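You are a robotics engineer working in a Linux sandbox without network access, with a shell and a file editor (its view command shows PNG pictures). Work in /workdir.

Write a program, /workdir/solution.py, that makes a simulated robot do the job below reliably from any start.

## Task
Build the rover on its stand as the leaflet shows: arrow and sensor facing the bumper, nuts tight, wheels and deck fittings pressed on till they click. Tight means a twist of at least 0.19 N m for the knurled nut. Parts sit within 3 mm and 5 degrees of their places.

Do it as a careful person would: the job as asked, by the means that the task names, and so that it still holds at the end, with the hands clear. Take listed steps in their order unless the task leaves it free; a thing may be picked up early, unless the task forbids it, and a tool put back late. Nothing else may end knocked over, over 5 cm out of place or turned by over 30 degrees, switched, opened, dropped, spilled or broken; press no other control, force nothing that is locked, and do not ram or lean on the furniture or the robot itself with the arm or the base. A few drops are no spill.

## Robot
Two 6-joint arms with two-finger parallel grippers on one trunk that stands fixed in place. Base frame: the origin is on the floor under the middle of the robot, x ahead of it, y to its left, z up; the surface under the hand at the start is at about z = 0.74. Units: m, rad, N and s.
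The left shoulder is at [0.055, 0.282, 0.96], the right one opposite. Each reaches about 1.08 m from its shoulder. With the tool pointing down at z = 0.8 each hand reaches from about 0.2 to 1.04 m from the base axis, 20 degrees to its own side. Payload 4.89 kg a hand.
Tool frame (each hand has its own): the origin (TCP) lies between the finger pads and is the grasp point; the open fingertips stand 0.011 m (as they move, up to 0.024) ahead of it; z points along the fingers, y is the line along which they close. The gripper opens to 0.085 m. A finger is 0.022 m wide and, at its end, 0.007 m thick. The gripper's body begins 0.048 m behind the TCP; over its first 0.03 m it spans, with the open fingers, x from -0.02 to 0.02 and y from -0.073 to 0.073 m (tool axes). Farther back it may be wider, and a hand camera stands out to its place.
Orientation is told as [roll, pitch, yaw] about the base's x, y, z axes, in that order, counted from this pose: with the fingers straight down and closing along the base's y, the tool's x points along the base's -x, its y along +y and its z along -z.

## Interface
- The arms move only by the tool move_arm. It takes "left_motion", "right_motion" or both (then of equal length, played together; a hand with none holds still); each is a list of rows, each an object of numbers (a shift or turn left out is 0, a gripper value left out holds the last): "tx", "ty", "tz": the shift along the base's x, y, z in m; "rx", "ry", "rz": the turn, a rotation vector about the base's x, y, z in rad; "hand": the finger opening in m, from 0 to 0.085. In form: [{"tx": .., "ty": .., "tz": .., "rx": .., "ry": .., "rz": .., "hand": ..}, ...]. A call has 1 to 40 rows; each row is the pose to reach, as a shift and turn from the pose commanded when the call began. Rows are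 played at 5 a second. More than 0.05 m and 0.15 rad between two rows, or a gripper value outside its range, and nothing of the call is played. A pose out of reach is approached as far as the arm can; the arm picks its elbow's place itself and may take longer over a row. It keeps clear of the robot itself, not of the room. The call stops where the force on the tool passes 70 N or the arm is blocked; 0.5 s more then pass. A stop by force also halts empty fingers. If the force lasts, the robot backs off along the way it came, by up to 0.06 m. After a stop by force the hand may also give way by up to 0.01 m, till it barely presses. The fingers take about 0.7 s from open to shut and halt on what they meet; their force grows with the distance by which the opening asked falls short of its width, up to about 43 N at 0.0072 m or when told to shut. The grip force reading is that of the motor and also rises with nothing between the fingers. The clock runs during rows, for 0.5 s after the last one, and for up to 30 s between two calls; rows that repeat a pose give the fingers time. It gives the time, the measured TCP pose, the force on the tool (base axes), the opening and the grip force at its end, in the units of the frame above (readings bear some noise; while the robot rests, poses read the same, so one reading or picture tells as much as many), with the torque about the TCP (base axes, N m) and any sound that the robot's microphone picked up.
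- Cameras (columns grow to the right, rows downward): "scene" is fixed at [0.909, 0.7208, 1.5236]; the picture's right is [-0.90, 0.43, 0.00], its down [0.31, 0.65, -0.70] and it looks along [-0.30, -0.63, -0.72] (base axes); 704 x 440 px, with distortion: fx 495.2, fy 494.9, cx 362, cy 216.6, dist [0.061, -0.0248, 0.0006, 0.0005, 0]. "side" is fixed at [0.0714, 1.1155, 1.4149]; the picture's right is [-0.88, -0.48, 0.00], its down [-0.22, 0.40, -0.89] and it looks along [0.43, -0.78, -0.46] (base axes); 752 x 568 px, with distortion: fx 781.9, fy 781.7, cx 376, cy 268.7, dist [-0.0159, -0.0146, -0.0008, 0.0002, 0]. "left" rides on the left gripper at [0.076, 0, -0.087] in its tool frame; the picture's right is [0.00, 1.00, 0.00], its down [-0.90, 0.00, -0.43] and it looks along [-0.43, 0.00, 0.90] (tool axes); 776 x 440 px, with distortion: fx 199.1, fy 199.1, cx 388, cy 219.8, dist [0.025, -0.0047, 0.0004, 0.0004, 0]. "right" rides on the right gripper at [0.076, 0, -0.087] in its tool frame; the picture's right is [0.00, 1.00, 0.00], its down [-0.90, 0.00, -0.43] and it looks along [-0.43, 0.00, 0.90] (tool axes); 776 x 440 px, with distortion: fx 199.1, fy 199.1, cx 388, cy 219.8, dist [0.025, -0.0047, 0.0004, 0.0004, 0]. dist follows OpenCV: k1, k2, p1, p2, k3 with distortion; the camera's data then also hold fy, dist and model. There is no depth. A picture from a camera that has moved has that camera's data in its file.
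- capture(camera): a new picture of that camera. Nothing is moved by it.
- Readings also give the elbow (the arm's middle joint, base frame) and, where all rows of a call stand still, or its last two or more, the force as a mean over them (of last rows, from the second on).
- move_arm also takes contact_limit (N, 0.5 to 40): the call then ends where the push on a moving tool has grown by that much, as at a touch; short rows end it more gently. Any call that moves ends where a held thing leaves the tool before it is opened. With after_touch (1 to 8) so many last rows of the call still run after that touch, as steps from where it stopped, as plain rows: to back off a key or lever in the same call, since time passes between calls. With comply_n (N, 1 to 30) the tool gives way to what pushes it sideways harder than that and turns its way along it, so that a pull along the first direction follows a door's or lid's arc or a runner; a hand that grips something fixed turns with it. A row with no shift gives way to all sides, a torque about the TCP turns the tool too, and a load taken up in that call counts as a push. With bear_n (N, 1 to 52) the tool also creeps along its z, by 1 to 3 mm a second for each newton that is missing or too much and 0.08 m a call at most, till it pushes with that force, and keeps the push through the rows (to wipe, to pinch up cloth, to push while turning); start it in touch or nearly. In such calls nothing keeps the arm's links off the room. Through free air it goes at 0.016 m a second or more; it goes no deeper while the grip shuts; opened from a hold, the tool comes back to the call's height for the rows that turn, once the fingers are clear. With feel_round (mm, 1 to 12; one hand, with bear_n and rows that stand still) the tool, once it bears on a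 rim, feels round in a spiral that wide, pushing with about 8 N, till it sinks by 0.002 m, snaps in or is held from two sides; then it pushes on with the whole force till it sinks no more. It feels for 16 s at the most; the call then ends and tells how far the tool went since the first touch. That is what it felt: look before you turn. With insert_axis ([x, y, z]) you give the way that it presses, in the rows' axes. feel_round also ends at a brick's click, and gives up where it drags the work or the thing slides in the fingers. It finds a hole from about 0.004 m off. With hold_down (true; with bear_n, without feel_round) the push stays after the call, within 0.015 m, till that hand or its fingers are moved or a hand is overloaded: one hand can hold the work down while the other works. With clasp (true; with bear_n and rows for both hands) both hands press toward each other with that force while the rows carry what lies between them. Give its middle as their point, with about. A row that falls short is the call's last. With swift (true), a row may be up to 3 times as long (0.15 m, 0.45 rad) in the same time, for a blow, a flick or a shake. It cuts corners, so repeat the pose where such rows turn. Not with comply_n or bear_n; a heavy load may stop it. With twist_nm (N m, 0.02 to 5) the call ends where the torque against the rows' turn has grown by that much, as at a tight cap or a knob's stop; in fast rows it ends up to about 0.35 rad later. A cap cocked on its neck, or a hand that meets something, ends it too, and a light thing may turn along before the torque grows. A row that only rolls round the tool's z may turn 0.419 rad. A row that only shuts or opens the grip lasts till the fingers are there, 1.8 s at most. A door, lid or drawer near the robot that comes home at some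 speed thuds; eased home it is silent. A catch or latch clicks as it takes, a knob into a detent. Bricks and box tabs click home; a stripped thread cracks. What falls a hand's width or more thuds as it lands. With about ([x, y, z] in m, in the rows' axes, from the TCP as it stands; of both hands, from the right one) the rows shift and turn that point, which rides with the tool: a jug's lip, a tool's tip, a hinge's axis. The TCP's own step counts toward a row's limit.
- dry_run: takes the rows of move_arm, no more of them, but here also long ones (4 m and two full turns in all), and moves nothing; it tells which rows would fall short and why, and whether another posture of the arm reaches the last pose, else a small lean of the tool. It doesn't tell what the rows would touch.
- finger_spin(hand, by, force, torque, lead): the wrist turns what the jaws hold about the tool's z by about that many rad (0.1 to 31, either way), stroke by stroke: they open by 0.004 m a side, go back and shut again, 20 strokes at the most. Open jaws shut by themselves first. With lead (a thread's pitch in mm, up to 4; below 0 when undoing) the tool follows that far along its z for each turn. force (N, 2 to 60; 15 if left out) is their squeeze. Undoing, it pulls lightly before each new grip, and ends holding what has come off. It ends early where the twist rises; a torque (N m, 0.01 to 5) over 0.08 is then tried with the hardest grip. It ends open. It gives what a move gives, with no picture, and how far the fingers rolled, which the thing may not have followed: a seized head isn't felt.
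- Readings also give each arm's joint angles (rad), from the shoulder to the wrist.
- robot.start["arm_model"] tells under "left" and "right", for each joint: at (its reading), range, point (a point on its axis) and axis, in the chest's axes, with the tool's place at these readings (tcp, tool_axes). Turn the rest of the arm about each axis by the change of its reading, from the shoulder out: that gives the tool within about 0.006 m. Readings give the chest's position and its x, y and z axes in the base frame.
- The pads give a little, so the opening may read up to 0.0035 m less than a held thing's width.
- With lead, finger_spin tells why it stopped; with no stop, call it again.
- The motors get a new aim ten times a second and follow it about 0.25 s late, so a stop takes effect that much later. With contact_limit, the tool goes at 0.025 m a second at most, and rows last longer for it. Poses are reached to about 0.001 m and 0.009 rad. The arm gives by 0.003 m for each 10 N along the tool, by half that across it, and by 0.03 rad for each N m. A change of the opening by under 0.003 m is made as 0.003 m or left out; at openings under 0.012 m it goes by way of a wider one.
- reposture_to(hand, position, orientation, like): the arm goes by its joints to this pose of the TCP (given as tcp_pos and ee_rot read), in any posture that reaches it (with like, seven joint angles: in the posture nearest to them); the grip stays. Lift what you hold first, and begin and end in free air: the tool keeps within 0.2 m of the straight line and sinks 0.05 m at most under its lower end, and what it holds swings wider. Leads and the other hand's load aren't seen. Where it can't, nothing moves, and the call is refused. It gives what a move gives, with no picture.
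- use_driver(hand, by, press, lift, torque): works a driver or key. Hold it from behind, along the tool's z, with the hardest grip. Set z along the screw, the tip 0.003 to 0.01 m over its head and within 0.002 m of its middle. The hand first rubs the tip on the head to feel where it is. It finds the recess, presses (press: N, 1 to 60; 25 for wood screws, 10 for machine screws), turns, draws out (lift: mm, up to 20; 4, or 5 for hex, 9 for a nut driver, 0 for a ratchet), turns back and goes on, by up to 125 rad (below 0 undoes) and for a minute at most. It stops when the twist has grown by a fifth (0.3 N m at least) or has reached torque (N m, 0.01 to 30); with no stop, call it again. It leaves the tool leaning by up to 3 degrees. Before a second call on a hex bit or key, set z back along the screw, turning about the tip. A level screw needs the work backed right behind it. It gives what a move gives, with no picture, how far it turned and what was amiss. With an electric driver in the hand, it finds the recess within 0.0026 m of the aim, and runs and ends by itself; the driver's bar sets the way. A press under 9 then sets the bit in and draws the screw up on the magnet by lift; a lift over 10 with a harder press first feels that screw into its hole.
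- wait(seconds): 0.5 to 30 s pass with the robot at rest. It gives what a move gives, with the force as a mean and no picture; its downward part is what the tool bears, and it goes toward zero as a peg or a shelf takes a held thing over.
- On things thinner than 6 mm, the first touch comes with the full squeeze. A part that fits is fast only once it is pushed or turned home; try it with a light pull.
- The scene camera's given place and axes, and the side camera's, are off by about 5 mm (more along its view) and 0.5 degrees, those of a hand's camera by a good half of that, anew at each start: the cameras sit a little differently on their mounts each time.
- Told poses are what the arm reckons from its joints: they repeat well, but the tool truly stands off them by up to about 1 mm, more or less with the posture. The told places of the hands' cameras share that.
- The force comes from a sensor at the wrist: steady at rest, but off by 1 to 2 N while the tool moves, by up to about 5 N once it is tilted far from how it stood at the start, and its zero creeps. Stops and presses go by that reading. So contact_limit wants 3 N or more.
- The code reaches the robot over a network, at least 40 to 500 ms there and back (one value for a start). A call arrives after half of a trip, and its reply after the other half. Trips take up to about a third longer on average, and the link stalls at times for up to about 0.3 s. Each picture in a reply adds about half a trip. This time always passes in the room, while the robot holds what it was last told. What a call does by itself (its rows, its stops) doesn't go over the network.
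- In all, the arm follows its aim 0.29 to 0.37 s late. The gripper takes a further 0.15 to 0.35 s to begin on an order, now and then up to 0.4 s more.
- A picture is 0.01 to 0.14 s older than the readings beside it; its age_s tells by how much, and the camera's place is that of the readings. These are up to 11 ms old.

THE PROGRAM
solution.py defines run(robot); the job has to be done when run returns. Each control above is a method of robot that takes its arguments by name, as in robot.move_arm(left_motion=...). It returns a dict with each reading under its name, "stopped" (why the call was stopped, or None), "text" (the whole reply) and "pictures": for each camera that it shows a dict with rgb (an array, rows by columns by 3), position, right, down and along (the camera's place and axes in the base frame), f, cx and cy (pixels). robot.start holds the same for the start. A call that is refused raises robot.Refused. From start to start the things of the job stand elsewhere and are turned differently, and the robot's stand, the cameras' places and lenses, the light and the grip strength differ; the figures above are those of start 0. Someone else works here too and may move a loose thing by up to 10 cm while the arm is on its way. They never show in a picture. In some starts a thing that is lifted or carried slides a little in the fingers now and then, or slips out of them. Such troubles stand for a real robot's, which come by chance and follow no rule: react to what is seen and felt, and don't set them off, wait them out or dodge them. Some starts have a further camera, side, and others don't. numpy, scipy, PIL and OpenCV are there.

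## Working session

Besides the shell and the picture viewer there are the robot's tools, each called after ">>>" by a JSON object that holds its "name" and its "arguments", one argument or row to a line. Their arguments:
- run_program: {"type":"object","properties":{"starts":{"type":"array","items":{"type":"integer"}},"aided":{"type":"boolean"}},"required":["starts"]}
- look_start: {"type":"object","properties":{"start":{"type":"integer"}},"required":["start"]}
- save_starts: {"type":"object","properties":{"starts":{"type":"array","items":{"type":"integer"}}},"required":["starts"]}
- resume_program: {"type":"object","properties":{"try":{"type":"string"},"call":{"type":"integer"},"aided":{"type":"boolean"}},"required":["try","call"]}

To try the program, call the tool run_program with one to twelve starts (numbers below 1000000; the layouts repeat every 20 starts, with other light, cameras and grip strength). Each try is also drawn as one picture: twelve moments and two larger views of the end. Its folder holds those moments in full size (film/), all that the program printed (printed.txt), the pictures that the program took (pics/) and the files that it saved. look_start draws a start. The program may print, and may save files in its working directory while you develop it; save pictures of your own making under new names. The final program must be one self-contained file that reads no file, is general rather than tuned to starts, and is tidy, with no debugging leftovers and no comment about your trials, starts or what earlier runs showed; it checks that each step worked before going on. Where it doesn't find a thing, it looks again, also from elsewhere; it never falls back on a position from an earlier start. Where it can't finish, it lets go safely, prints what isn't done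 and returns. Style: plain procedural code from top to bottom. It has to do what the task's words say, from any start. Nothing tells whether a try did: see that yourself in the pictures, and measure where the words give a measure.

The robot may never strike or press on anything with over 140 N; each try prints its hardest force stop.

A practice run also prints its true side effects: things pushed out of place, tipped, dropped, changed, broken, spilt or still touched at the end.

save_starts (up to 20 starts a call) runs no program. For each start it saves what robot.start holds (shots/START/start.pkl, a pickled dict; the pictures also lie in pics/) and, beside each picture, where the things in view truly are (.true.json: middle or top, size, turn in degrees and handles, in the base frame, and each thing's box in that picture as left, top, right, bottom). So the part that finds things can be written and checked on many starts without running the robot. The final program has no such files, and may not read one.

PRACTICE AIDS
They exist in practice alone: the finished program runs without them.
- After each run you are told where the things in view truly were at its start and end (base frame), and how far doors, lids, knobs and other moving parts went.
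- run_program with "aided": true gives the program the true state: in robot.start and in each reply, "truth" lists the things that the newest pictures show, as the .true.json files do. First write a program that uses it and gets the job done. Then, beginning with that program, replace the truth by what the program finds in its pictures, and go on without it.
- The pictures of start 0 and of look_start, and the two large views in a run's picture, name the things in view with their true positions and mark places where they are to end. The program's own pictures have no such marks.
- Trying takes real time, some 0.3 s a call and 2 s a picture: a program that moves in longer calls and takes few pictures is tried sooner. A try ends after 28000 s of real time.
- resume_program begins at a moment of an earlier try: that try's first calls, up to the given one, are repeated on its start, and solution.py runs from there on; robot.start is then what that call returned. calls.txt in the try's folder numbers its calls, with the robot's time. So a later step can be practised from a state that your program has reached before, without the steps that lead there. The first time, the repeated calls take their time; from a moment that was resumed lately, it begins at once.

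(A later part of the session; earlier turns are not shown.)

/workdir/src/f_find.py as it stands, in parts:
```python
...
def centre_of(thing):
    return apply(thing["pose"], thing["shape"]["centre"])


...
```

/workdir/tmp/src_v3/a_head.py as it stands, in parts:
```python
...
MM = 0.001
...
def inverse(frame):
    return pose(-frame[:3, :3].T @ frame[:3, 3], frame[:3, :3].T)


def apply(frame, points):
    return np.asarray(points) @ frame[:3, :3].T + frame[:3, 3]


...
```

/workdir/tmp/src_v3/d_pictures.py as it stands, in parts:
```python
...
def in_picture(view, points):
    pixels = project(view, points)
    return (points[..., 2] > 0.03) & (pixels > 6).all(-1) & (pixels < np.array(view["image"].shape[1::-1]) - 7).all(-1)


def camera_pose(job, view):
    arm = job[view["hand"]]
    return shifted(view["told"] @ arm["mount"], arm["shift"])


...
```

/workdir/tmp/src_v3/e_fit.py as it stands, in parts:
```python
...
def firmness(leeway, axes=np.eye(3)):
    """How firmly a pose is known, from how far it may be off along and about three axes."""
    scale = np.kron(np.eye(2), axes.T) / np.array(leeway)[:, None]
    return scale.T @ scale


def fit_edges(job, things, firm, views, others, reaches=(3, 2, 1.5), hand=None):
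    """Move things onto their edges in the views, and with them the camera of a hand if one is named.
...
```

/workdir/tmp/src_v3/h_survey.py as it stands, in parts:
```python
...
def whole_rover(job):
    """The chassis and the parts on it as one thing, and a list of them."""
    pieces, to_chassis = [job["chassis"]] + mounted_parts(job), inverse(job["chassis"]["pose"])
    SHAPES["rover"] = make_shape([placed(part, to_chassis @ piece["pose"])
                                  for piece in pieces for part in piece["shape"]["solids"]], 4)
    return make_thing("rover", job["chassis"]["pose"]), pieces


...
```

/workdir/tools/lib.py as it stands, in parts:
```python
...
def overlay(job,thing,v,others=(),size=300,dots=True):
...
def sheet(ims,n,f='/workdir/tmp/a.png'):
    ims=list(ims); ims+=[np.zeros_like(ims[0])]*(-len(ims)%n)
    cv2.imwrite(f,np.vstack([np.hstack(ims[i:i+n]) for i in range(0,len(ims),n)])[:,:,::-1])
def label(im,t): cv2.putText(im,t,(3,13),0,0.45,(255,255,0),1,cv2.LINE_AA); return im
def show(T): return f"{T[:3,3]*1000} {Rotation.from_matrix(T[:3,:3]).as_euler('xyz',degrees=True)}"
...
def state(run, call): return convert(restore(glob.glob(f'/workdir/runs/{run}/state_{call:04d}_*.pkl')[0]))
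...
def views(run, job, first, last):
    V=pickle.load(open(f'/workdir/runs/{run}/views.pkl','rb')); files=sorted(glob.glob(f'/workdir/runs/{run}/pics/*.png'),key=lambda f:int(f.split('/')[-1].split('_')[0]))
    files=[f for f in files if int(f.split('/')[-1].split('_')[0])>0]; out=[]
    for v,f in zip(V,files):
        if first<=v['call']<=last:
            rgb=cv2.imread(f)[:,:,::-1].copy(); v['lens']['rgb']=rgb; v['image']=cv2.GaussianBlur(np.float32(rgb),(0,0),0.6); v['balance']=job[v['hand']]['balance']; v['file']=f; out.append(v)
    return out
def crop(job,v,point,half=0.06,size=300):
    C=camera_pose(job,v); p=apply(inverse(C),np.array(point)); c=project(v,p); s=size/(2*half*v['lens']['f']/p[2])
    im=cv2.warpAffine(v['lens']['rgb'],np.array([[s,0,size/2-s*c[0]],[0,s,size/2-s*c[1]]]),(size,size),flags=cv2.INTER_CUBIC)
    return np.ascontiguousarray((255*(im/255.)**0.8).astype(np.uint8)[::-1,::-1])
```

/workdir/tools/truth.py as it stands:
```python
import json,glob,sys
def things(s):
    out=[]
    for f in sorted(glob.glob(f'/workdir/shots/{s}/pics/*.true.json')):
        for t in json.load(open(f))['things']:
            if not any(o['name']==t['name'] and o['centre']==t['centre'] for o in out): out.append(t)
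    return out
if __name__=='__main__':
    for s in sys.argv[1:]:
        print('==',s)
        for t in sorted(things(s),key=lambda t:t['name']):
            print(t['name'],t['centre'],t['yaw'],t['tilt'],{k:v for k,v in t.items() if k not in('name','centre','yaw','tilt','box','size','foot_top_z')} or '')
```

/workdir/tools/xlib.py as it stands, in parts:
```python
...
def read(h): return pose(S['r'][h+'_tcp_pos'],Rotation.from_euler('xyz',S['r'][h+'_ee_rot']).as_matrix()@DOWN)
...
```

```bash
cd /workdir && cat src/g_room.py dev/debug.py dev/x_drop.py tools/build.sh tools/lib.py
```

```text
# ---------------------------------------------------------------- keeping clear

def gaps(things, points, reach=0.03):
    """How far each point is from the table and from those things that are within reach of it."""
    gap = points[:, 2] - TABLE
    low, high = points.min(0, initial=9) - reach, points.max(0, initial=-9) + reach
    for thing in things:
        corners = thing["shape"]["corners"]
        placed = apply(thing["pose"], corners)
        if (placed.max(0) > low).all() and (placed.min(0) < high).all():
            local = apply(inverse(thing["pose"]), points)
            near = np.flatnonzero(((local > corners.min(0) - reach) & (local < corners.max(0) + reach)).all(1))
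            gap[near] = np.minimum(gap[near], depths(thing["shape"], local[near]).min(1))
    return gap


def thinned(points, spacing):
    return points[np.unique(np.floor(points / spacing), axis=0, return_index=True)[1]]


def gripper_points(opening):
    """Points on the gripper, close together on the fingers, and the room that each of them asks for."""
    shape = gripper_shape(opening)
    if "probes" not in shape:
        points = np.vstack([shape["corners"], shape["edge points"], shape["skin"]])
        points = points[depths(shape, points).min(1) > -0.5 * MM]
        points = np.vstack([thinned(points[points[:, 2] > -0.02], 3.5 * MM), thinned(points[points[:, 2] <= -0.02], 0.01)])
        shape["probes"] = points, np.clip(0.15 * (-0.01 - points[:, 2]), 0, 6 * MM)
    return shape["probes"]


def clearance(things, tools, opening, load=np.zeros((0, 3)), reach=0.012):
    """The room left round the gripper and the points of its load, for each of the tool's poses."""
    points, margins = gripper_points(opening)
    points, margins = np.vstack([points, load]), np.r_[margins, np.zeros(len(load))]
    return np.array([min((gaps(things, apply(tool, points), reach) - margins).min(), reach) for tool in tools])


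def link_ends(job, hand, joints):
    """The two ends of the forearm and of each link of the wrist."""
    points, _, tool = arm_frames(job[hand]["model"], np.array(joints))
    corners = np.vstack([points[3:6], apply(tool, -Z * 0.24)])
    return zip(corners, corners[1:])


def link_things(job, hand, joints):
    """The forearm and the wrist as things, with room to spare round them."""
    things = []
    for start, end in link_ends(job, hand, joints):
        key = ("link", round(length(end - start) / MM, -1))
        if key not in SHAPES:
            SHAPES[key] = make_shape([rod("grey", 70, (-60, key[1] + 60))], 200)
        things.append({"shape": SHAPES[key], "pose": pose(start, turn_between(Z, end - start))})
    return things


def surroundings(job, hand):
    """All that a hand can meet or see: the things at rest, the other arm and what that one holds."""
    other = OTHER[hand]
    things = job["things"] + link_things(job, other, job["reply"][other + "_joint angles"])
    things.append({"shape": gripper_shape(read_opening(job, other)), "pose": job[other]["aim"]})
    if job[other]["held"]:
        job[other]["held"]["pose"] = job[other]["aim"] @ job[other]["grip"]
        things.append(job[other]["held"])
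    return things


def can_reach(job, hand, things, tool):
    """Whether the arm reaches a pose with its forearm and wrist clear of the things."""
    joints = joints_at(job, hand, tool)
    if joints is None:
        return False
    points = np.vstack([np.linspace(start, end, 8) for start, end in link_ends(job, hand, joints)])
    return gaps(things, points, 0.08).min() > 0.07


def raised(job, hand, tool, height):
    """A pose lifted to a height at least, and drawn toward the shoulder if it is out of reach there."""
    if tool[2, 3] >= height:
        return tool
    lifted = shifted(tool, Z * (height - tool[2, 3]))
    inward = unit((job[hand]["model"]["point"][0] - tool[:3, 3]) * (1, 1, 0))
    options = (shifted(lifted, inward * back) for back in np.arange(0, 0.12, 0.015))
    return next((option for option in options if joints_at(job, hand, option) is not None), lifted)


def travel(job, hand, goal, opening=None):
    """Go to a pose over the things: up, across and down. Returns whether the tool got there."""
    arm, things = job[hand], surroundings(job, hand)
    load = apply(arm["grip"], thinned(arm["held"]["shape"]["skin"], 5 * MM)) if arm["held"] else np.zeros((0, 3))
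    width, routes = max(opening or 0, read_opening(job, hand)), []
    for height in min(arm["aim"][2, 3], goal[2, 3]) + np.arange(0, 0.2, 0.02):
        stops = [raised(job, hand, tool, height) for tool in (arm["aim"], goal)]
        crossing = [stops[0]] + way_between(arm["model"], *stops, 0.02)
        routes.append((clearance(things, crossing, width, load, 0.03).min(), stops))
        if routes[-1][0] > 0.018:
            break
    room, (up, across) = max(routes, key=lambda route: route[0])
    if room < -5 * MM or up is not arm["aim"] and not move(job, hand, up):
        return False
    return move(job, hand, across, opening) and (across is goal or move(job, hand, goal, stride=0.03))


def parking_pose(job, hand):
    middle = centre_of(job["chassis"])[1] if job["chassis"] else 0
    return upright((0.45, middle + HANDS[hand] * 0.37, 1.0))


def park(job, hand):
    """Take a hand out of the other one's way."""
    goal = parking_pose(job, hand)
    return length(step_between(job[hand]["aim"], goal)) < 0.02 or travel(job, hand, goal)


# ---------------------------------------------------------------- looking

# Stances for looking: spin toward the other hand's side, lean, aside and height, as in viewpoint().
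FROM_ABOVE = list(product((-0.7, 0, 0.7), (0, 0.5), (-0.75, 0, 0.75), (0.18,)))
FROM_THE_SIDE = list(product((0.4, 0.8, 1.2, 1.6, 2.0), (0.8, 1.0), (0,), (0.13,)))


def take_view(job, hand):
    picture = call(job, "capture", camera=hand)["pictures"][hand]
    view, arm = make_view(job, hand, picture), job[hand]
    arm["offsets"].append(read_tool(job, hand)[:3, 3] - (view["told"] @ inverse(CAMERA_MOUNT))[:3, 3])
    arm["shift"] = np.mean(arm["offsets"][:15], axis=0)
    return view


def viewpoint(job, hand, point, spin, lean, aside, height):
    """A clear tool pose whose camera sees a point from a height or a little more, or None.

    lean tips the fingers away from the camera; aside puts the point that far to the side of the picture.
    """
    tool = upright((0, 0, 0), spin, lean * np.array([np.sin(spin), -np.cos(spin), 0]))
    ray, things = tool[:3, :3] @ (-0.12, aside, 1), surroundings(job, hand)
    for rise in (0, 0.025, 0.05):
        goal = shifted(tool, point + ray * (height + rise) / ray[2] - apply(tool, CAMERA_MOUNT[:3, 3]))
        if clearance(things, [goal], OPEN, reach=0.03)[0] > 0.019:
            return goal if can_reach(job, hand, things, goal) else None
    return None


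def views_from(job, hand, goals):
    return [take_view(job, hand) for goal in goals if goal is not None and travel(job, hand, goal, OPEN)]


def look_round(job, hand, thing, count, stances=FROM_ABOVE, rays=()):
    """Take close views of a thing from directions that differ from one another and from the given rays."""
    others, centre, options, rays, views = without(surroundings(job, hand), thing), centre_of(thing), [], list(rays), []
    skin = apply(thing["pose"], thinned(thing["shape"]["skin"], 0.3 * thing["shape"]["radius"]))
    for spin, lean, aside, height in stances:
        goal = viewpoint(job, hand, centre, -HANDS[hand] * spin, lean, aside, height)
        if goal is not None:
            eye = apply(goal, CAMERA_MOUNT[:3, 3])
            options.append((goal, centre - eye, (nearest_hit(others, eye, skin - eye)[0] < 0.97).mean()))
    while options and len(views) < count:
        merits = [min([angle(ray, other) for other in rays] + [1.1]) + min(angle(ray, -Z), 0.6) / 2 - 1.5 * hidden
                  - 2 * length(ray) - 0.15 * length(step_between(job[hand]["aim"], goal)) for goal, ray, hidden in options]
        goal, ray, _ = options.pop(int(np.argmax(merits)))
        rays.append(ray)
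        views += views_from(job, hand, [goal])
    return views


def look_over(job, hand, middle, height=0.26):
    """Take views that cover about 0.4 m by 0.5 m of the bench round a point."""
    spots = [(-0.08, -0.1, 0), (0.08, -0.1, 0.3), (0.08, 0.1, 0.3), (-0.08, 0.1, 0)]
    return views_from(job, hand, [viewpoint(job, hand, np.array([middle[0] + ahead, middle[1] + HANDS[hand] * out, TABLE]),
                                            0, lean, 0, height) for ahead, out, lean in spots])




# ---------------------------------------------------------------- development tracing
import pickle, time, sys, os, traceback
np.set_printoptions(suppress=True, linewidth=200, precision=1)
D = {"calls": 0, "views": [], "ims": [], "n": 0, "t0": time.time(), "job": None, "depth": 0, "cpu": {}}
LOG = open("trace.txt", "w")
def say(*a): print(f"[{D['calls']}|{D['job']['reply'].get('t',0):.0f}]" + " " * D["depth"], *a, flush=True, file=LOG)
def show(T): return f"{T[:3,3]*1000}{Rotation.from_matrix(T[:3,:3]).as_euler('xyz',degrees=True)}"
def mm(d): return f"{d[:3]*1000}{np.degrees(d[3:])}"
def tilt(T): return f"spin {np.degrees(np.arctan2(-T[1,0],-T[0,0])):.0f} lean {np.degrees(angle(T[:3,2],-Z)):.0f}"
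def traced(name, before=None, after=None):
    inner = globals()[name]
    def wrapper(*a, **k):
        memo = before(*a, **k) if before else None
        t = time.process_time(); r = inner(*a, **k); D["cpu"][name] = D["cpu"].get(name, 0) + time.process_time() - t
        if after: after(r, memo, *a, **k)
        return r
    globals()[name] = wrapper
def overlay(job, thing, v, others=(), size=240, text=""):
    C = camera_pose(job, v); U = project(v, apply(inverse(C) @ thing['pose'], thing['shape']['corners']))
    c = (U.min(0) + U.max(0)) / 2; s = size / (np.ptp(U, axis=0).max() + 24)
    M = np.array([[s, 0, size/2 - s*c[0]], [0, s, size/2 - s*c[1]]]); im = cv2.warpAffine(v['lens']['rgb'], M, (size, size), flags=cv2.INTER_CUBIC)
    im = (255 * (im / 255.) ** 0.8).astype(np.uint8); e = visible_edges(job, thing, v, list(others))
    if len(e['chosen']):
        t = edge_errors(job, thing, v, e, 1.5); u = project(v, apply(inverse(C), t['points']))
        for p, f, x in zip((u - c) * s + size / 2, t['found'], t['expected']):
            if np.abs(p).max() < 2000: cv2.circle(im, (int(p[0]*8), int(p[1]*8)), 7, (0,255,0) if f > 0.4 else (255,0,255) if x > 0 else (0,200,255), -1, cv2.LINE_AA, 3)
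    im = np.ascontiguousarray(im[::-1, ::-1]); cv2.putText(im, f"{v.get('call')} {text}", (3, 13), 0, 0.42, (255, 255, 0), 1, cv2.LINE_AA); return im
def flush_sheet(name):
    ims, D["ims"] = D["ims"], []
    if ims:
        ims += [np.zeros_like(ims[0])] * (-len(ims) % 6)
        cv2.imwrite(f"sheet_{name}.jpg", np.vstack([np.hstack(ims[i:i+6]) for i in range(0, len(ims), 6)])[:, :, ::-1], [1, 88])
def strip(x, memo):
    if id(x) in memo: return memo[id(x)]
    if isinstance(x, dict):
        out = memo[id(x)] = {}
        out.update({k: strip(v, memo) for k, v in x.items() if k not in ("robot", "shape", "pictures", "image", "rgb", "arm_model")}); return out
    return [strip(v, memo) for v in x] if isinstance(x, list) else x
def checkpoint(job, name): pickle.dump(strip(job, {}), open(f"state_{D['calls']:04d}_{name}.pkl", "wb"))
def restore(f):
    job = pickle.load(open(f, "rb"))
    for t in job["things"] + [job[h]["held"] for h in HANDS if job[h]["held"]]: t["shape"] = SHAPES[t["kind"]]; t["pose"] = nudged(t["pose"], np.zeros(6))
    return job
def convert(job):
    if "done" in job["steps"][0]: return job
    old={s["name"]:s for s in job["steps"]}; job["steps"]=leaflet_steps()
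    for s in job["steps"]:
        if s["wheels"]: s["done"]=bool(old[s["wheels"][1]["name"]].get("pressed"))
        else: s["part"]=old[s["name"]]["part"]; s["done"]=s["part"] is not None
    for t in job["things"]: t.setdefault("times laid",0)
    return job
def a_call(r, _, job, control, **k):
    D["calls"] += 1
    extra = [l for l in r["text"].splitlines() if not l.startswith(("t:", "stops so far", "left_", "right_", "chest", "left joints", "right joints"))]
    if control != "capture" and (extra or r["stopped"]):
        h = k.get("hand") or ("left" if "left_motion" in k else "right")
        say(control, h, {a: b for a, b in k.items() if "motion" not in a and a != "hand"}, "|", " ".join(extra).replace("the force on the tool changed by as much as was asked; the commanded pose now lies on the row's line, as far along as the tool got", "contact")[:330], "F", r[h + "_force"], "w", r[h + "_opening"])
def a_view(v, _, job, hand):
    v["call"] = D["calls"]; D["views"].append(strip(v, {}))
def a_refit(r, before, job, thing, views, thorough=True):
    if thorough or not r or length(step_between(before, thing["pose"])[:3]) > 1.5 * MM:
        say("refit" if thorough else "quick", thing["kind"], r, f"{D['last']:.2f}", show(thing["pose"]), "moved", step_between(before, thing["pose"])[:3] * 1000)
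    if thorough: D["ims"] += [overlay(job, thing, v, without(job["things"], thing), text=f"{thing['kind']} {D['last']:.2f}") for v in views[:3]]
def a_plan(r, t, job, part, *a, **k):
    oth = r and without(job['things'], r['part'])
    say("plan", r and f"{r['hand']} {r['part']['kind']} {'seat' if r['to seat'] else 'REST'} least {job['least room']*1000:.1f} cost {r['cost']:.2f} w {r['width']*1000:.0f} pick {tilt(r['start'] @ r['grasp'])} room {clearance(oth,[r['start']@r['grasp']],r['width']+SPREAD)*1000} place {tilt(r['goal'] @ r['grasp'])} room {clearance(oth,[r['goal']@r['grasp']],r['width']+SPREAD)*1000} grip {inverse(r['grasp'])[:3,3]*1000}", f"{time.process_time()-t:.1f}s")
def b_line(job, hand, *a): D["fits"] = []; return job[hand]["grip"]
def a_refined(r, _, job, thing, views, others, *a, **k):
    D["last"] = r["match"]; D["jobnow"] = job; D.setdefault("fits", []).append((r, views, others)); del D["fits"][:-2]
def a_best(r, *a, **k): D["last"] = r["match"]
def a_line(r, grip, job, hand, *a):
    say("line_up", r, "grip change", mm(step_between(grip, job[hand]["grip"])), [round(float(f[0]["match"]), 2) for f in D["fits"]], "w", read_opening(job, hand))
    if D["fits"]:
        fit, views, others = max(D["fits"], key=lambda f: f[0]["match"])
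        job = D["jobnow"]
        D["ims"] += [overlay(job, fit, v, others, text=f"held {fit['match']:.2f}") for v in views]
        D["ims"] += [overlay(job, make_thing("rover", job["chassis"]["pose"]), views[-1], [fit] + others[-2:], text="rover")]
def a_edges(r, _, *a, **k): D["outline"] = r[0]
def a_follow(r, before, job, *a, **k):
    d = step_between(before, job["chassis"]["pose"])
    if not r or length(d[:3]) > 0.8 * MM or len(a) > 2: say("rover", r, f"{D['outline']:.2f}", mm(d), "helper" if len(a) > 2 else "", (job[a[2]]["mount"] - D["job"][a[2]]["mount"])[:3, 3] * 1000 if len(a) > 2 else "")
def a_approach(r, _, job, hand, goal, way, distance):
    say("approach", hand, f"short {r*1000:.1f}", "off", mm(step_between(goal, read_tool(job, hand))), "F", read_force(job, hand))
def b_press(job, *a): D["pushes"] = []; D["from"] = {h: read_tool(job, h)[:3, 3] for h in HANDS}
def a_push(r, _, job, shifts): D["pushes"].append(" ".join(f"{(read_tool(job,h)[:3,3]-D['from'][h])*1000}{r[h]}" for h in shifts))
def a_press(r, *a): say("press/ease", r, *("\n          " + p for p in D["pushes"]))
def a_seated(r, _, job, step, part, *a):
    seat = seat_of(job, step); say("seated", step["name"], r, mm(step_between(seat, nearest_twin(step["kind"], part["pose"], seat))))
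def b_mount(job, step):
    D["depth"] = 0; checkpoint(job, step["name"].replace(" ", "_")); say("==", step["name"], f"real {time.time()-D['t0']:.0f}s"); D["depth"] = 1; return D["calls"]
def a_mount(r, n, job, step): flush_sheet(f"{n:04d}_" + step["name"].replace(" ", "_")); pickle.dump(D["views"], open("views.pkl", "wb"))
def a_survey(r, _, job):
    for h in HANDS: say(h, "mount", mm(step_between(np.eye(4), job[h]["mount"])), "shift", job[h]["shift"] * 1000)
    say("survey", " ".join(f"{t['kind']}:{t.get('match',0):.2f}" for t in job["things"]), job["chassis"] and show(job["chassis"]["pose"]))
    pickle.dump(D["views"], open("views.pkl", "wb"))
def a_travel(r, _, job, hand, goal, opening=None):
    if not r: say("travel failed", hand, show(goal), "at", show(read_tool(job, hand)))
traced("call", None, a_call); traced("take_view", None, a_view); traced("refit", lambda job, thing, *a, **k: thing["pose"], a_refit)
traced("plan_move", lambda *a, **k: time.process_time(), a_plan); traced("line_up", b_line, a_line); traced("refined", None, a_refined); traced("best_fit", None, a_best)
traced("fit_edges", None, a_edges); traced("follow_rover", lambda job, *a, **k: job["chassis"]["pose"], a_follow); traced("approach", None, a_approach)
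traced("push", None, a_push); traced("press_home", b_press, a_press); traced("ease_in", b_press, a_press); traced("is_seated", None, a_seated); traced("mount", b_mount, a_mount)
traced("survey", None, a_survey); traced("travel", None, a_travel); traced("look_round"); traced("fit_camera"); traced("whole_rover")
traced("find", None, lambda r, _, job, kind, *a, **k: job["chassis"] and D["depth"] and say("find", kind, [(round(t["match"], 2), centre_of(t) * 1000) for t in r]))
traced("search", lambda job, kind, middle: say("search", kind, middle * 1000)); traced("put_aside", lambda job, hand: job[hand]["held"] and say("put_aside"))
traced("pick", None, lambda r, _, job, plan, *a: say("pick", r, "w", read_opening(job, plan["hand"])))
traced("seems_gone", None, lambda r, _, job, thing, views: r and say("seems gone", thing["kind"]))
traced("press_wheels", lambda job, step: (checkpoint(job, "press"), say("== press wheels")))
RESUME = None
_start_job, _survey, _run = start_job, survey, run
def start_job(robot):
    D["resumed"] = RESUME and robot.start.get("t", 1) > 0
    if D["resumed"]:
        job = convert(restore(RESUME)); job.update(robot=robot, reply=dict(job["reply"], **robot.start)); D["calls"] = int(os.path.basename(RESUME).split("_")[1])
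    else: job = _start_job(robot)
    D["job"] = job; return job
def survey(job): return D["resumed"] or _survey(job)
def run(robot):
    try: _run(robot)
    except Exception: traceback.print_exc(file=LOG); print("CRASH", traceback.format_exc()[-500:])
    flush_sheet("end"); pickle.dump(D["views"], open("views.pkl", "wb")); checkpoint(D["job"], "end")
    say("cpu", {k: round(v) for k, v in D["cpu"].items() if v > 5}, f"total {time.process_time():.0f} real {time.time()-D['t0']:.0f}s")


# ---- practice only: let parts fall on purpose, to try the recovery
DROP = {"rng": None, "plan": {}, "count": {}}
_play = play
def play(job, hand, tools, opening=None, **options):
    if DROP["rng"] is None:
        DROP["rng"] = rng = np.random.default_rng(int(abs(job["reply"]["left_tcp_pos"][0] + 3 * job["reply"]["right_tcp_pos"][1]) * 1e5))
        for s in job["steps"]:
            if s["kind"] and rng.random() < {"motor": 0.12, "wheel": 0.25, "nut": 0.25, "deck": 0.2, "battery": 0.2}.get(s["kind"], 0.55):
                DROP["plan"][s["name"]] = int(rng.integers(0, 4))
    step = next((s for s in job["steps"] if not s["done"]), None)
    if step and job[hand]["held"] and not options and step["name"] in DROP["plan"]:
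        DROP["plan"][step["name"]] -= 1
        if DROP["plan"][step["name"]] < 0 or len(tools) > 6:
            del DROP["plan"][step["name"]]
            _play(job, hand, tools[:int(DROP["rng"].integers(1, len(tools) + 1))])
            say("DROP", job[hand]["held"]["kind"], (apply(job[hand]["aim"] @ job[hand]["grip"], job[hand]["held"]["shape"]["centre"]) - job["chassis"]["pose"][:3, 3]) * 1000)
            set_fingers(job, hand, job[hand]["width"] + 0.012); call(job, "wait", seconds=0.5); set_fingers(job, hand, 0)
            return False
    return _play(job, hand, tools, opening, **options)
#!/bin/bash
# build.sh: traced build; build.sh final: plain; build.sh STATE.pkl [EXTRA.py]: traced build that resumes from a checkpoint
cd /workdir
if [ "$1" = final ]; then cat src/[a-z]_*.py > solution.py
else cat src/[a-z]_*.py dev/debug.py > solution.py; [ -n "$1" -a "$1" != - ] && echo "RESUME = '$(realpath $1)'" >> solution.py; [ -n "$2" ] && cat $2 >> solution.py; fi
python3 -m py_compile solution.py; wc -l solution.py
"""offline: load the program's sources and logs"""
import sys,pickle,glob,time; sys.path.insert(0,'/workdir/tools')
for _f in sorted(glob.glob('/workdir/src/[a-z]_*.py')): exec(compile(open(_f).read(),_f,'exec'))
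import truth
np.set_printoptions(suppress=True,linewidth=200,precision=2)
NAMES={'battery pack':'battery','controller board':'board','gear motor':'motor','knurled nut':'nut','range sensor':'sensor','rover wheel':'wheel','signal beacon':'beacon','stub antenna':'antenna','top deck':'deck'}
def blank_job():
    job={'random':np.random.default_rng(0),'clicks':0}
    for h in HANDS: job[h]={'mount':np.eye(4),'shift':np.zeros(3),'balance':np.ones(3,np.float32),'offset':np.zeros(3)}
    return job
def load(f):
    job=blank_job(); V=[]
    for tag,h,r,p in pickle.load(open(f,'rb')):
        job['reply']=r; v=make_view(job,h,p); v['tag']=tag; V.append(v)
    for h in HANDS: balance_colours(job,h,[v for v in V if v['hand']==h][:5])
    return job,V
def overlay(job,thing,v,others=(),size=300,dots=True):
    C=camera_pose(job,v); sh=thing['shape']; U=project(v,apply(inverse(C)@thing['pose'],sh['corners']))
    c=(U.min(0)+U.max(0))/2; s=size/(np.ptp(U,axis=0).max()+16)
    M=np.array([[s,0,size/2-s*c[0]],[0,s,size/2-s*c[1]]]); im=cv2.warpAffine(v['lens']['rgb'],M,(size,size),flags=cv2.INTER_CUBIC)
    im=(255*(im/255.)**0.8).astype(np.uint8)
    e=visible_edges(job,thing,v,list(others))
    if len(e['chosen']) and dots:
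        t=edge_errors(job,thing,v,e,1.5); u=project(v,apply(inverse(C),t['points']))
        for p,f,x in zip((u-c)*s+size/2,t['found'],t['expected']): cv2.circle(im,(int(p[0]*8),int(p[1]*8)),9,(0,255,0) if f>0.4 else (255,0,255) if x>0 else (0,200,255),-1,cv2.LINE_AA,3)
    return np.ascontiguousarray(im[::-1,::-1])
def sheet(ims,n,f='/workdir/tmp/a.png'):
    ims=list(ims); ims+=[np.zeros_like(ims[0])]*(-len(ims)%n)
    cv2.imwrite(f,np.vstack([np.hstack(ims[i:i+n]) for i in range(0,len(ims),n)])[:,:,::-1])
def label(im,t): cv2.putText(im,t,(3,13),0,0.45,(255,255,0),1,cv2.LINE_AA); return im
def show(T): return f"{T[:3,3]*1000} {Rotation.from_matrix(T[:3,:3]).as_euler('xyz',degrees=True)}"
PAL={"floor":(190,160,110),"black":(45,45,45),"grey":(130,130,135),"white":(235,235,235),"steel":(190,190,200),"red":(190,30,40),"yellow":(220,190,30),"brass":(170,120,20),"orange":(240,120,10),"green":(20,130,50),"teal":(0,140,140),"blue":(30,70,180)}
def render(things,target,az,el,half=0.12,size=400):
    d=-np.array([np.cos(el)*np.cos(az),np.cos(el)*np.sin(az),np.sin(el)]); r=unit(np.cross(d,Z)); u=np.cross(r,d); eye=target-d*0.6
    g=np.linspace(-half,half,size); ways=(d*0.6+r*g[None,:,None]-u*g[:,None,None]).reshape(-1,3)
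    R=[nearest_hit([t for t in things if t.get('kind')!='walls'],eye,w) for w in np.array_split(ways,16)]; reach,col=(np.concatenate(c) for c in zip(*R))
    tab=(TABLE-eye[2])/ways[:,2]; rgb=np.array(list(PAL.values()),float)[col]; rgb[reach>tab]=(215,185,135); reach=np.minimum(reach,tab)
    P=(eye+ways*reach[:,None]).reshape(size,size,3); n=unit(np.cross(np.gradient(P,axis=0),np.gradient(P,axis=1)))
    return np.ascontiguousarray(np.uint8(np.clip(rgb.reshape(size,size,3)*(0.55+0.5*np.abs(n@unit(np.array([.3,.5,.8]))))[...,None],0,255)))
def tilt(T): return f"({np.degrees(np.arctan2(-T[1,0],-T[0,0])):.0f},{np.degrees(angle(T[:3,2],-Z)):.0f})"
def restore(f):
    job = pickle.load(open(f, "rb"))
    for t in job["things"] + [job[h]["held"] for h in HANDS if job[h]["held"]]: t["shape"] = SHAPES[t["kind"]]
    return job
def state(run, call): return convert(restore(glob.glob(f'/workdir/runs/{run}/state_{call:04d}_*.pkl')[0]))
def pl(r,job):
    if not r: return None
    oth=without(job['things'],r['part'])
    return f"{r['hand']} {r['part']['kind']} {'seat' if r['to seat'] else 'REST'} cost {r['cost']:.2f} w {r['width']*1000:.0f} pick {tilt(r['start']@r['grasp'])} room {clearance(oth,[r['start']@r['grasp']],r['width']+SPREAD)*1000} place {tilt(r['goal']@r['grasp'])} room {clearance(oth,[r['goal']@r['grasp']],r['width']+SPREAD)*1000} grip {inverse(r['grasp'])[:3,3]*1000} up {r['goal'][2,:3]}"
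def convert(job):
    if "done" in job["steps"][0]: return job
    old={s["name"]:s for s in job["steps"]}; job["steps"]=leaflet_steps()
    for s in job["steps"]:
        if s["wheels"]: s["done"]=bool(old[s["wheels"][1]["name"]].get("pressed"))
        else: s["part"]=old[s["name"]]["part"]; s["done"]=s["part"] is not None
    for t in job["things"]: t.setdefault("times laid",0)
    return job
def views(run, job, first, last):
    V=pickle.load(open(f'/workdir/runs/{run}/views.pkl','rb')); files=sorted(glob.glob(f'/workdir/runs/{run}/pics/*.png'),key=lambda f:int(f.split('/')[-1].split('_')[0]))
    files=[f for f in files if int(f.split('/')[-1].split('_')[0])>0]; out=[]
    for v,f in zip(V,files):
        if first<=v['call']<=last:
            rgb=cv2.imread(f)[:,:,::-1].copy(); v['lens']['rgb']=rgb; v['image']=cv2.GaussianBlur(np.float32(rgb),(0,0),0.6); v['balance']=job[v['hand']]['balance']; v['file']=f; out.append(v)
    return out
def crop(job,v,point,half=0.06,size=300):
    C=camera_pose(job,v); p=apply(inverse(C),np.array(point)); c=project(v,p); s=size/(2*half*v['lens']['f']/p[2])
    im=cv2.warpAffine(v['lens']['rgb'],np.array([[s,0,size/2-s*c[0]],[0,s,size/2-s*c[1]]]),(size,size),flags=cv2.INTER_CUBIC)
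    return np.ascontiguousarray((255*(im/255.)**0.8).astype(np.uint8)[::-1,::-1])
```

```bash
cd /workdir && cat tools/from.sh tools/odd.sh; W=260 tools/from.sh 020_start218 "== sensor" 90
```

```text
#!/bin/bash
# from.sh RUN PATTERN N
grep -v "^          " /workdir/runs/$1/trace.txt | grep -v "move_arm.*contact F" | sed 's/the commanded pose is now the measured one//; s/np.float64//g; s/array//g; s/   */ /g' | awk -v p="$2" 'f||$0~p{f=1;print}' | grep -vE "${X:-zzzz}" | head -${3:-40} | cut -c1-${W:-150}
#!/bin/bash
# odd.sh RUNGLOB : unusual lines of traces
for d in /workdir/runs/$1; do echo "--- $(basename $d)"; grep -v "^          " $d/trace.txt | grep -v "move_arm.*contact F" | grep -E "False|failed|thud|left the tool|pop|put_aside|seems gone|search|REST|refused|passed its limit|out of reach|feel_round|blocked|Traceback|Error|plan None" | sed 's/the commanded pose is now the measured one//; s/np.float64//g; s/move_arm //; s/{.bear_n.: 8, .feel_round.: 3, .insert_axis.*\]} |/FEEL/' | cut -c1-${W:-130}; done
[783|1702] == sensor real 3382s
[790|1713] quick antenna True 0.86 [ 889.9 -342. 760.3][ 0.2 0.4 169. ] moved [ 0.7 -1.4 -0.3]
[790|1713] refit sensor True 1.08 [ 866.8 -383.1 768.4][157.8 -86. 135.6] moved [ 1.7 -1.9 -0.4]
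[790|1713] plan right sensor REST least 0.8 cost 4.63 w 45 pick spin -67 lean 4 room [4.5] place spin -45 lean 7 room [12.] grip [-56.1 0. 18.8] 34.8s
[796|1753] approach right short 0.1 off [0.6 0.1 0.1][0. 0.3 0. ] F [-0.8 0.8 -1. ]
[799|1758] pick True w 0.0459
[801|1761] DROP sensor [ -88.5 -162.7 95.1]
[802|1763] move_arm right {} | heard: thud F [0.0, 0.3, -1.8] w 0.0568
[804|1766] travel failed right [549.2 -62.9 805.8][180. -7.4 135. ] at [ 647. -152.3 885.5][-179.3 -3.7 127.9]
[804|1766] put_aside
[806|1769] search sensor [ 649.2 -154. 925.7]
[814|1777] find sensor [((1.19), ([ 697.3, -223.8, 758.9]))]
[820|1787] refit sensor True 1.16 [ 721.7 -238.8 758.2][ -7.6 -82.5 -24.4] moved [-0.1 0.3 0.7]
[820|1787] == sensor real 3580s
[826|1795] refit sensor True 1.15 [ 721.6 -238.6 758.2][ -6.6 -82.1 -25.1] moved [-0.2 0.2 -0.1]
[826|1795] plan right sensor REST least 0.8 cost 3.96 w 45 pick spin -33 lean 53 room [5.] place spin -0 lean 45 room [5.1] grip [-36.4 0. -19.5] 24.3s
[831|1829] approach right short -0.1 off [-0.3 -0.1 0.1][-0. -0.2 0.1] F [ 2.9 -1.7 -5.2]
[834|1834] pick True w 0.0459
[837|1843] approach right short 6.1 off [0.1 0.1 6.1][-0. 0. 0.2] F [-0.5 -0.3 3. ]
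[839|1847] == sensor real 3690s
[845|1855] refit sensor False -0.46 [563.7 -79.9 807. ][-180. -0. -179.9] moved [0. 0. 0.]
[845|1855] search sensor [566.5 -79.9 778.2]
[853|1862] find sensor [((0.7), ([641.9, -75.9, 759.7]))]
[859|1871] refit sensor True 1.11 [672.8 -79.8 749.6][ -3.8 -82.6 3.9] moved [ 2.3 -8.3 -13.3]
[859|1871] == sensor real 3735s
[867|1881] refit sensor True 1.02 [672.8 -79.5 749.7][ -2.5 -83.4 2.8] moved [0.1 0.3 0.2]
[867|1881] plan right sensor REST least 0.8 cost 4.31 w 45 pick spin 0 lean 8 room [5.] place spin 90 lean 8 room [6.3] grip [-51.4 0. 25.2] 27.7s
[872|1918] approach right short -0.3 off [-0.6 0.4 -0.4][ 0.2 -0.1 0.1] F [-0.5 0.2 -0.8]
[876|1924] pick True w 0.0459
[881|1936] approach right short 5.1 off [0.5 0. 5.1][ 0.5 0.1 -0.2] F [-0.4 -0.2 -0.7]
[883|1940] == sensor real 3867s
[891|1950] refit sensor True 1.16 [567.1 -50.6 749.5][ -2.3 -82.6 91.7] moved [0.2 0.1 0. ]
[891|1950] plan right sensor REST least -0.4 cost 3.98 w 45 pick spin 89 lean 52 room [5.1] place spin -0 lean 45 room [5.1] grip [-36.4 0. -19.5] 28.0s
[898|1990] approach right short 0.5 off [0. 0.5 0.2][ 0.1 0.1 -0.1] F [-0.6 1. 1.6]
[901|1995] pick True w 0.0459
[904|2006] approach right short 5.6 off [ 0.4 -0.3 5.6][ 0.1 -0.3 -0.1] F [-0.1 0. 2.4]
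[906|2009] == sensor real 3990s
[912|2017] refit sensor True 0.88 [565.1 -80.2 806.7][-179.7 0.4 -179.6] moved [ 1.3 -0.2 0.1]
[912|2017] plan right sensor REST least -0.4 cost 2.74 w 16 pick spin 0 lean 45 room [4.6] place spin -0 lean 45 room [1.8] grip [19.8 0. 3.2] 20.6s
[918|2048] approach right short 0.0 off [-0.2 0.3 0.2][ 0. -0.1 0.2] F [ 2. -0.4 -3. ]
[921|2053] pick True w 0.016
[924|2062] approach right short 5.8 off [0.4 0.3 5.8][-0. -0.1 0. ] F [-0.6 -0.2 3.1]
[926|2065] == sensor real 4087s
[932|2073] refit sensor True 0.93 [538.8 -80.2 749.3][-30. 87.8 -29.7] moved [ 1. -0.5 -0.9]
[932|2073] plan right sensor seat least -1.6 cost 1.23 w 16 pick spin -0 lean 28 room [3.3] place spin -0 lean 60 room [8.4] grip [19.2 0. 34. ] 0.1s
[938|2084] approach right short -0.2 off [-0.1 0.3 -0.2][ 0.2 -0. 0.2] F [ 1.2 0.5 -2.2]
[941|2088] pick True w 0.016
[948|2105] rover False 0.14 [0. 0. 0.][0. 0. 0.] helper [-0.6 1. -0.8]
[958|2120] find rover []
[959|2124] line_up False grip change [0. 0. 0.][0. 0. 0.] [] w 0.016
[965|2138] rover False 0.15 [0. 0. 0.][0. 0. 0.] helper [-0.7 1. -0.9]
[975|2153] find rover []
[976|2157] line_up False grip change [0. 0. 0.][0. 0. 0.] [] w 0.016
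[982|2172] rover False 0.15 [0. 0. 0.][0. 0. 0.] helper [-0.5 0.9 -0.7]
[992|2186] find rover []
[993|2190] line_up False grip change [0. 0. 0.][0. 0. 0.] [] w 0.016
[999|2205] rover False 0.14 [0. 0. 0.][0. 0. 0.] helper [-0.7 1.2 -0.8]
[1009|2220] find rover []
[1010|2223] line_up False grip change [0. 0. 0.][0. 0. 0.] [] w 0.016
[1010|2223] put_aside
[1013|2230] approach right short 11.3 off [-0.2 0. 11.3][ 0. -0.1 0.2] F [ 0.9 0.6 -1.5]
[1015|2233] == sensor real 4420s
[1021|2240] refit sensor True 0.96 [533.3 -80.4 749.1][-41.3 87.4 -41.3] moved [-4. -0.3 -6.5]
[1021|2240] plan right sensor seat least -1.6 cost 1.26 w 16 pick spin -1 lean 28 room [3.] place spin -0 lean 60 room [8.4] grip [19.2 0. 34. ] 0.1s
[1026|2249] approach right short 0.0 off [ 0.2 0.2 -0.1][ 0.3 0. -0. ] F [ 0.7 0.2 -2.5]
[1029|2253] pick True w 0.016
[1036|2270] rover False 0.14 [0. 0. 0.][0. 0. 0.] helper [-0.7 1.1 -0.9]
[1046|2285] find rover []
[1047|2288] line_up False grip change [0. 0. 0.][0. 0. 0.] [] w 0.016
[1053|2304] rover False 0.14 [0. 0. 0.][0. 0. 0.] helper [-0.3 1. -0.9]
[1063|2318] find rover []
[1064|2322] line_up False grip change [0. 0. 0.][0. 0. 0.] [] w 0.016
[1070|2337] rover False 0.15 [0. 0. 0.][0. 0. 0.] helper [-0.6 0.9 -0.6]
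[1080|2351] find rover []
[1081|2355] line_up False grip change [0. 0. 0.][0. 0. 0.] [] w 0.016
[1087|2370] rover False 0.14 [0. 0. 0.][0. 0. 0.] helper [-0.7 1.1 -0.7]
[1097|2384] find rover []
[1098|2388] line_up False grip change [0. 0. 0.][0. 0. 0.] [] w 0.016
[1098|2388] put_aside
[1101|2395] approach right short 10.6 off [-0. 0.4 10.6][-0.1 -0.2 0.1] F [ 0.8 0.4 -1.3]
[1103|2398] == sensor real 4754s
[1109|2404] refit sensor True 0.99 [532.2 -80.1 749.2][-19.7 88. -20. ] moved [-5.4 -0.3 -5.7]
[1109|2404] plan right sensor seat least -1.6 cost 1.23 w 16 pick spin -1 lean 28 room [3.4] place spin -0 lean 60 room [8.4] grip [19.2 0. 34. ] 0.1s
[1114|2414] approach right short -0.2 off [ 0.1 0.5 -0.3][-0.1 -0. 0.1] F [ 1.1 0.8 -2.4]
[1117|2418] pick True w 0.016
[1124|2434] rover False 0.14 [0. 0. 0.][0. 0. 0.] helper [-0.6 1. -0.7]
[1134|2449] find rover []
[1135|2453] line_up False grip change [0. 0. 0.][0. 0. 0.] [] w 0.016
[1141|2468] rover False 0.15 [0. 0. 0.][0. 0. 0.] helper [-0.6 1. -0.5]
[1151|2482] find rover []
```

```bash
cd /workdir && export OMP_NUM_THREADS=1 OPENBLAS_NUM_THREADS=1; ls runs/020_start218 | head -80; W=200 tools/from.sh 020_start218 "== board" 42 | head -42; cat > tmp/t218.py <<'E'
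exec(open('/workdir/tools/lib.py').read())
run='020_start218'
job=state(run,783)
V=views(run,job,770,950)
rover,pieces=whole_rover(job)
print(show(job['chassis']['pose']))
ims=[]
for v in V:
    C=camera_pose(job,v); p=apply(inverse(C),centre_of(rover))
    if in_picture(v,p[None])[0]:
        r=dict(rover); o=fit_edges(job,[r],[firmness((3*MM,3*MM,MM,0.002,0.002,0.03))],[v],[],(1.5,))
        print(v['call'],v['hand'],o)
        ims.append(label(overlay(job,rover,v,size=300),f"{v['call']} {o[0]:.2f}"))
sheet(ims[:30],6)
E
python3 tmp/t218.py
```

```text
calls.txt
film
film.png
pics
printed.txt
sheet_0064_front_left_motor.jpg
sheet_0096_front_right_motor.jpg
sheet_0129_rear_left_motor.jpg
sheet_0162_rear_right_motor.jpg
sheet_0198_rear_right_motor.jpg
sheet_0230_rear_right_motor.jpg
sheet_0262_battery.jpg
sheet_0296_deck.jpg
sheet_0328_front_nut.jpg
sheet_0363_rear_nut.jpg
sheet_0402_rear_nut.jpg
sheet_0439_front_left_wheel.jpg
sheet_0472_front_right_wheel.jpg
sheet_0503_front_right_wheel.jpg
sheet_0579_rear_left_wheel.jpg
sheet_0612_rear_left_wheel.jpg
sheet_0644_rear_right_wheel.jpg
sheet_0737_board.jpg
sheet_0783_sensor.jpg
sheet_0820_sensor.jpg
sheet_0839_sensor.jpg
sheet_0859_sensor.jpg
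sheet_0883_sensor.jpg
sheet_0906_sensor.jpg
sheet_0926_sensor.jpg
sheet_1015_sensor.jpg
sheet_1103_sensor.jpg
sheet_1191_sensor.jpg
sheet_1279_sensor.jpg
sheet_1367_sensor.jpg
solution.py
state_0064_front_left_motor.pkl
state_0096_front_right_motor.pkl
state_0129_rear_left_motor.pkl
state_0162_rear_right_motor.pkl
state_0198_rear_right_motor.pkl
state_0230_rear_right_motor.pkl
state_0262_battery.pkl
state_0296_deck.pkl
state_0328_front_nut.pkl
state_0363_rear_nut.pkl
state_0402_rear_nut.pkl
state_0439_front_left_wheel.pkl
state_0472_front_right_wheel.pkl
state_0503_front_right_wheel.pkl
state_0536_press.pkl
state_0579_rear_left_wheel.pkl
state_0612_rear_left_wheel.pkl
state_0644_rear_right_wheel.pkl
state_0692_press.pkl
state_0737_board.pkl
state_0783_sensor.pkl
state_0820_sensor.pkl
state_0839_sensor.pkl
state_0859_sensor.pkl
state_0883_sensor.pkl
state_0906_sensor.pkl
state_0926_sensor.pkl
state_1015_sensor.pkl
state_1103_sensor.pkl
state_1191_sensor.pkl
state_1279_sensor.pkl
state_1367_sensor.pkl
state_1457_end.pkl
trace.txt
views.pkl
[737|1630] == board real 3218s
[743|1638] refit board True 0.98 [ 888.4 -187.2 759.5][-0.7 -0.4 0.3] moved [-0.1 -1.3 -0.6]
[743|1638] plan right board seat least 0.8 cost 0.49 w 49 pick spin 0 lean 1 room [6.2] place spin -0 lean 0 room [5.] grip [ 0. 0. 24.7] 5.0s
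[748|1652] approach right short -0.3 off [ 0.3 0. -0.3][-0. -0.1 -0.2] F [-0.8 0.8 -1.3]
[751|1657] pick True w 0.0501
[758|1668] rover True 0.69 [0. 0.2 0.2][-0.1 -0. 0. ] helper [-0. 1.6 0.6]
[758|1668] line_up True grip change [ 0.4 -0.1 -0.7][-0.4 0.1 0.1] [0.93, 0.96] w 0.0501
[761|1676] approach right short 7.3 off [ 0.3 -0. 7.3][ 0.1 0.2 -0.2] F [-0.6 0.8 -0.4]
[771|1688] move_arm right {} | heard: snap F [-0.4, 1.4, 10.3] w 0.0501
[775|1693] press/ease True 
[783|1702] seated board True [-0.4 -0.3 0.5][-0.3 0.7 0.2]
[783|1702] == sensor real 3382s
[790|1713] quick antenna True 0.86 [ 889.9 -342. 760.3][ 0.2 0.4 169. ] moved [ 0.7 -1.4 -0.3]
[790|1713] refit sensor True 1.08 [ 866.8 -383.1 768.4][157.8 -86. 135.6] moved [ 1.7 -1.9 -0.4]
[790|1713] plan right sensor REST least 0.8 cost 4.63 w 45 pick spin -67 lean 4 room [4.5] place spin -45 lean 7 room [12.] grip [-56.1 0. 18.8] 34.8s
[796|1753] approach right short 0.1 off [0.6 0.1 0.1][0. 0.3 0. ] F [-0.8 0.8 -1. ]
[799|1758] pick True w 0.0459
[801|1761] DROP sensor [ -88.5 -162.7 95.1]
[802|1763] move_arm right {} | heard: thud F [0.0, 0.3, -1.8] w 0.0568
[804|1766] travel failed right [549.2 -62.9 805.8][180. -7.4 135. ] at [ 647. -152.3 885.5][-179.3 -3.7 127.9]
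[804|1766] put_aside
[806|1769] search sensor [ 649.2 -154. 925.7]
[814|1777] find sensor [((1.19), ([ 697.3, -223.8, 758.9]))]
[820|1787] refit sensor True 1.16 [ 721.7 -238.8 758.2][ -7.6 -82.5 -24.4] moved [-0.1 0.3 0.7]
[820|1787] == sensor real 3580s
[826|1795] refit sensor True 1.15 [ 721.6 -238.6 758.2][ -6.6 -82.1 -25.1] moved [-0.2 0.2 -0.1]
[826|1795] plan right sensor REST least 0.8 cost 3.96 w 45 pick spin -33 lean 53 room [5.] place spin -0 lean 45 room [5.1] grip [-36.4 0. -19.5] 24.3s
[831|1829] approach right short -0.1 off [-0.3 -0.1 0.1][-0. -0.2 0.1] F [ 2.9 -1.7 -5.2]
[834|1834] pick True w 0.0459
[837|1843] approach right short 6.1 off [0.1 0.1 6.1][-0. 0. 0.2] F [-0.5 -0.3 3. ]
[839|1847] == sensor real 3690s
[845|1855] refit sensor False -0.46 [563.7 -79.9 807. ][-180. -0. -179.9] moved [0. 0. 0.]
[845|1855] search sensor [566.5 -79.9 778.2]
[853|1862] find sensor [((0.7), ([641.9, -75.9, 759.7]))]
[859|1871] refit sensor True 1.11 [672.8 -79.8 749.6][ -3.8 -82.6 3.9] moved [ 2.3 -8.3 -13.3]
[859|1871] == sensor real 3735s
[867|1881] refit sensor True 1.02 [672.8 -79.5 749.7][ -2.5 -83.4 2.8] moved [0.1 0.3 0.2]
[867|1881] plan right sensor REST least 0.8 cost 4.31 w 45 pick spin 0 lean 8 room [5.] place spin 90 lean 8 room [6.3] grip [-51.4 0. 25.2] 27.7s
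[872|1918] approach right short -0.3 off [-0.6 0.4 -0.4][ 0.2 -0.1 0.1] F [-0.5 0.2 -0.8]
[876|1924] pick True w 0.0459
[881|1936] approach right short 5.1 off [0.5 0. 5.1][ 0.5 0.1 -0.2] F [-0.4 -0.2 -0.7]
[883|1940] == sensor real 3867s
[751.38 -10.03 767.28] [-0.02 -0.11 -0.25]
779 right [0.62]
781 right [0.64]
783 right [0.66]
785 right [0.59]
808 right [0.56]
810 right [0.66]
812 right [0.64]
814 right [0.59]
818 right [0.59]
820 right [0.59]
822 right [0.6]
824 right [0.59]
828 right [0.54]
841 right [0.5]
843 right [0.63]
845 right [0.62]
847 right [0.52]
849 right [0.56]
851 right [0.55]
853 right [0.37]
855 right [0.54]
857 right [0.63]
859 right [0.64]
861 right [0.64]
865 right [0.51]
867 right [0.52]
869 right [0.33]
885 right [0.11]
887 right [0.08]
891 right [0.09]
895 right [0.05]
908 right [0.14]
910 right [0.09]
912 right [0.08]
928 right [0.13]
930 right [0.08]
932 right [0.1]
946 left [0.16]
947 right [0.07]
```

```bash
cd /workdir && export OMP_NUM_THREADS=1 OPENBLAS_NUM_THREADS=1; cat > tmp/t218b.py <<'E'
exec(open('/workdir/tools/lib.py').read())
run='020_start218'
job=state(run,859)
V={v['call']:v for v in views(run,job,850,960)}
print(list(V))
ims=[label(crop(job,V[c],(0.68,-0.075,0.76),0.08,450),str(c)) for c in (857,861,867,869,885,891) if c in V]
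ims+=[label(crop(job,V[c],(0.75,-0.01,0.77),0.13,450),str(c)) for c in (946,952,956)]
sheet(ims,3)
E
python3 tmp/t218b.py; sed -n 866,886p runs/020_start218/calls.txt | cut -c1-250;  grep -n "^\[8[678]" runs/020_start218/trace.txt | cut -c1-220
```

```text
[851, 853, 855, 857, 859, 861, 865, 867, 869, 885, 887, 891, 895, 908, 910, 912, 915, 928, 930, 932, 935, 946, 947, 952, 954, 956, 958]
866 1880.6 s move_arm
867 1880.7 s capture
868 1911.5 s move_arm
869 1911.7 s capture
870 1914.0 s move_arm
871 1916.6 s move_arm
872 1918.4 s move_arm
873 1920.5 s move_arm
874 1922.3 s move_arm
875 1923.3 s move_arm
876 1924.3 s move_arm
877 1925.6 s move_arm
878 1929.2 s move_arm
879 1930.6 s move_arm
880 1932.6 s move_arm
881 1936.1 s move_arm
882 1937.5 s move_arm
883 1939.5 s move_arm
884 1942.4 s move_arm
885 1942.5 s capture
886 1945.4 s move_arm
11:[88|180]  approach left short 1.8 off [ 0.2 -0.4  1.8][ 0.2 -0.   0.2] F [-0.8  0.   2.5]
278:[867|1881]  refit sensor True 1.02 [672.8 -79.5 749.7][ -2.5 -83.4   2.8] moved [0.1 0.3 0.2]
279:[867|1881]  plan right sensor REST least 0.8 cost 4.31 w 45 pick spin 0 lean 8 room [5.] place spin 90 lean 8 room [6.3] grip [-51.4   0.   25.2] 27.7s
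280:[872|1918]  approach right short -0.3 off [-0.6  0.4 -0.4][ 0.2 -0.1  0.1] F [-0.5  0.2 -0.8]
281:[876|1924]  pick True w 0.0459
282:[881|1936]  move_arm right {'contact_limit': 5} | stopped in row 14 (right hand): contact F [-0.4, -0.2, -0.7] w 0.0459
283:[881|1936]  approach right short 5.1 off [0.5 0.  5.1][ 0.5  0.1 -0.2] F [-0.4 -0.2 -0.7]
284:[883|1940] == sensor real 3867s
```

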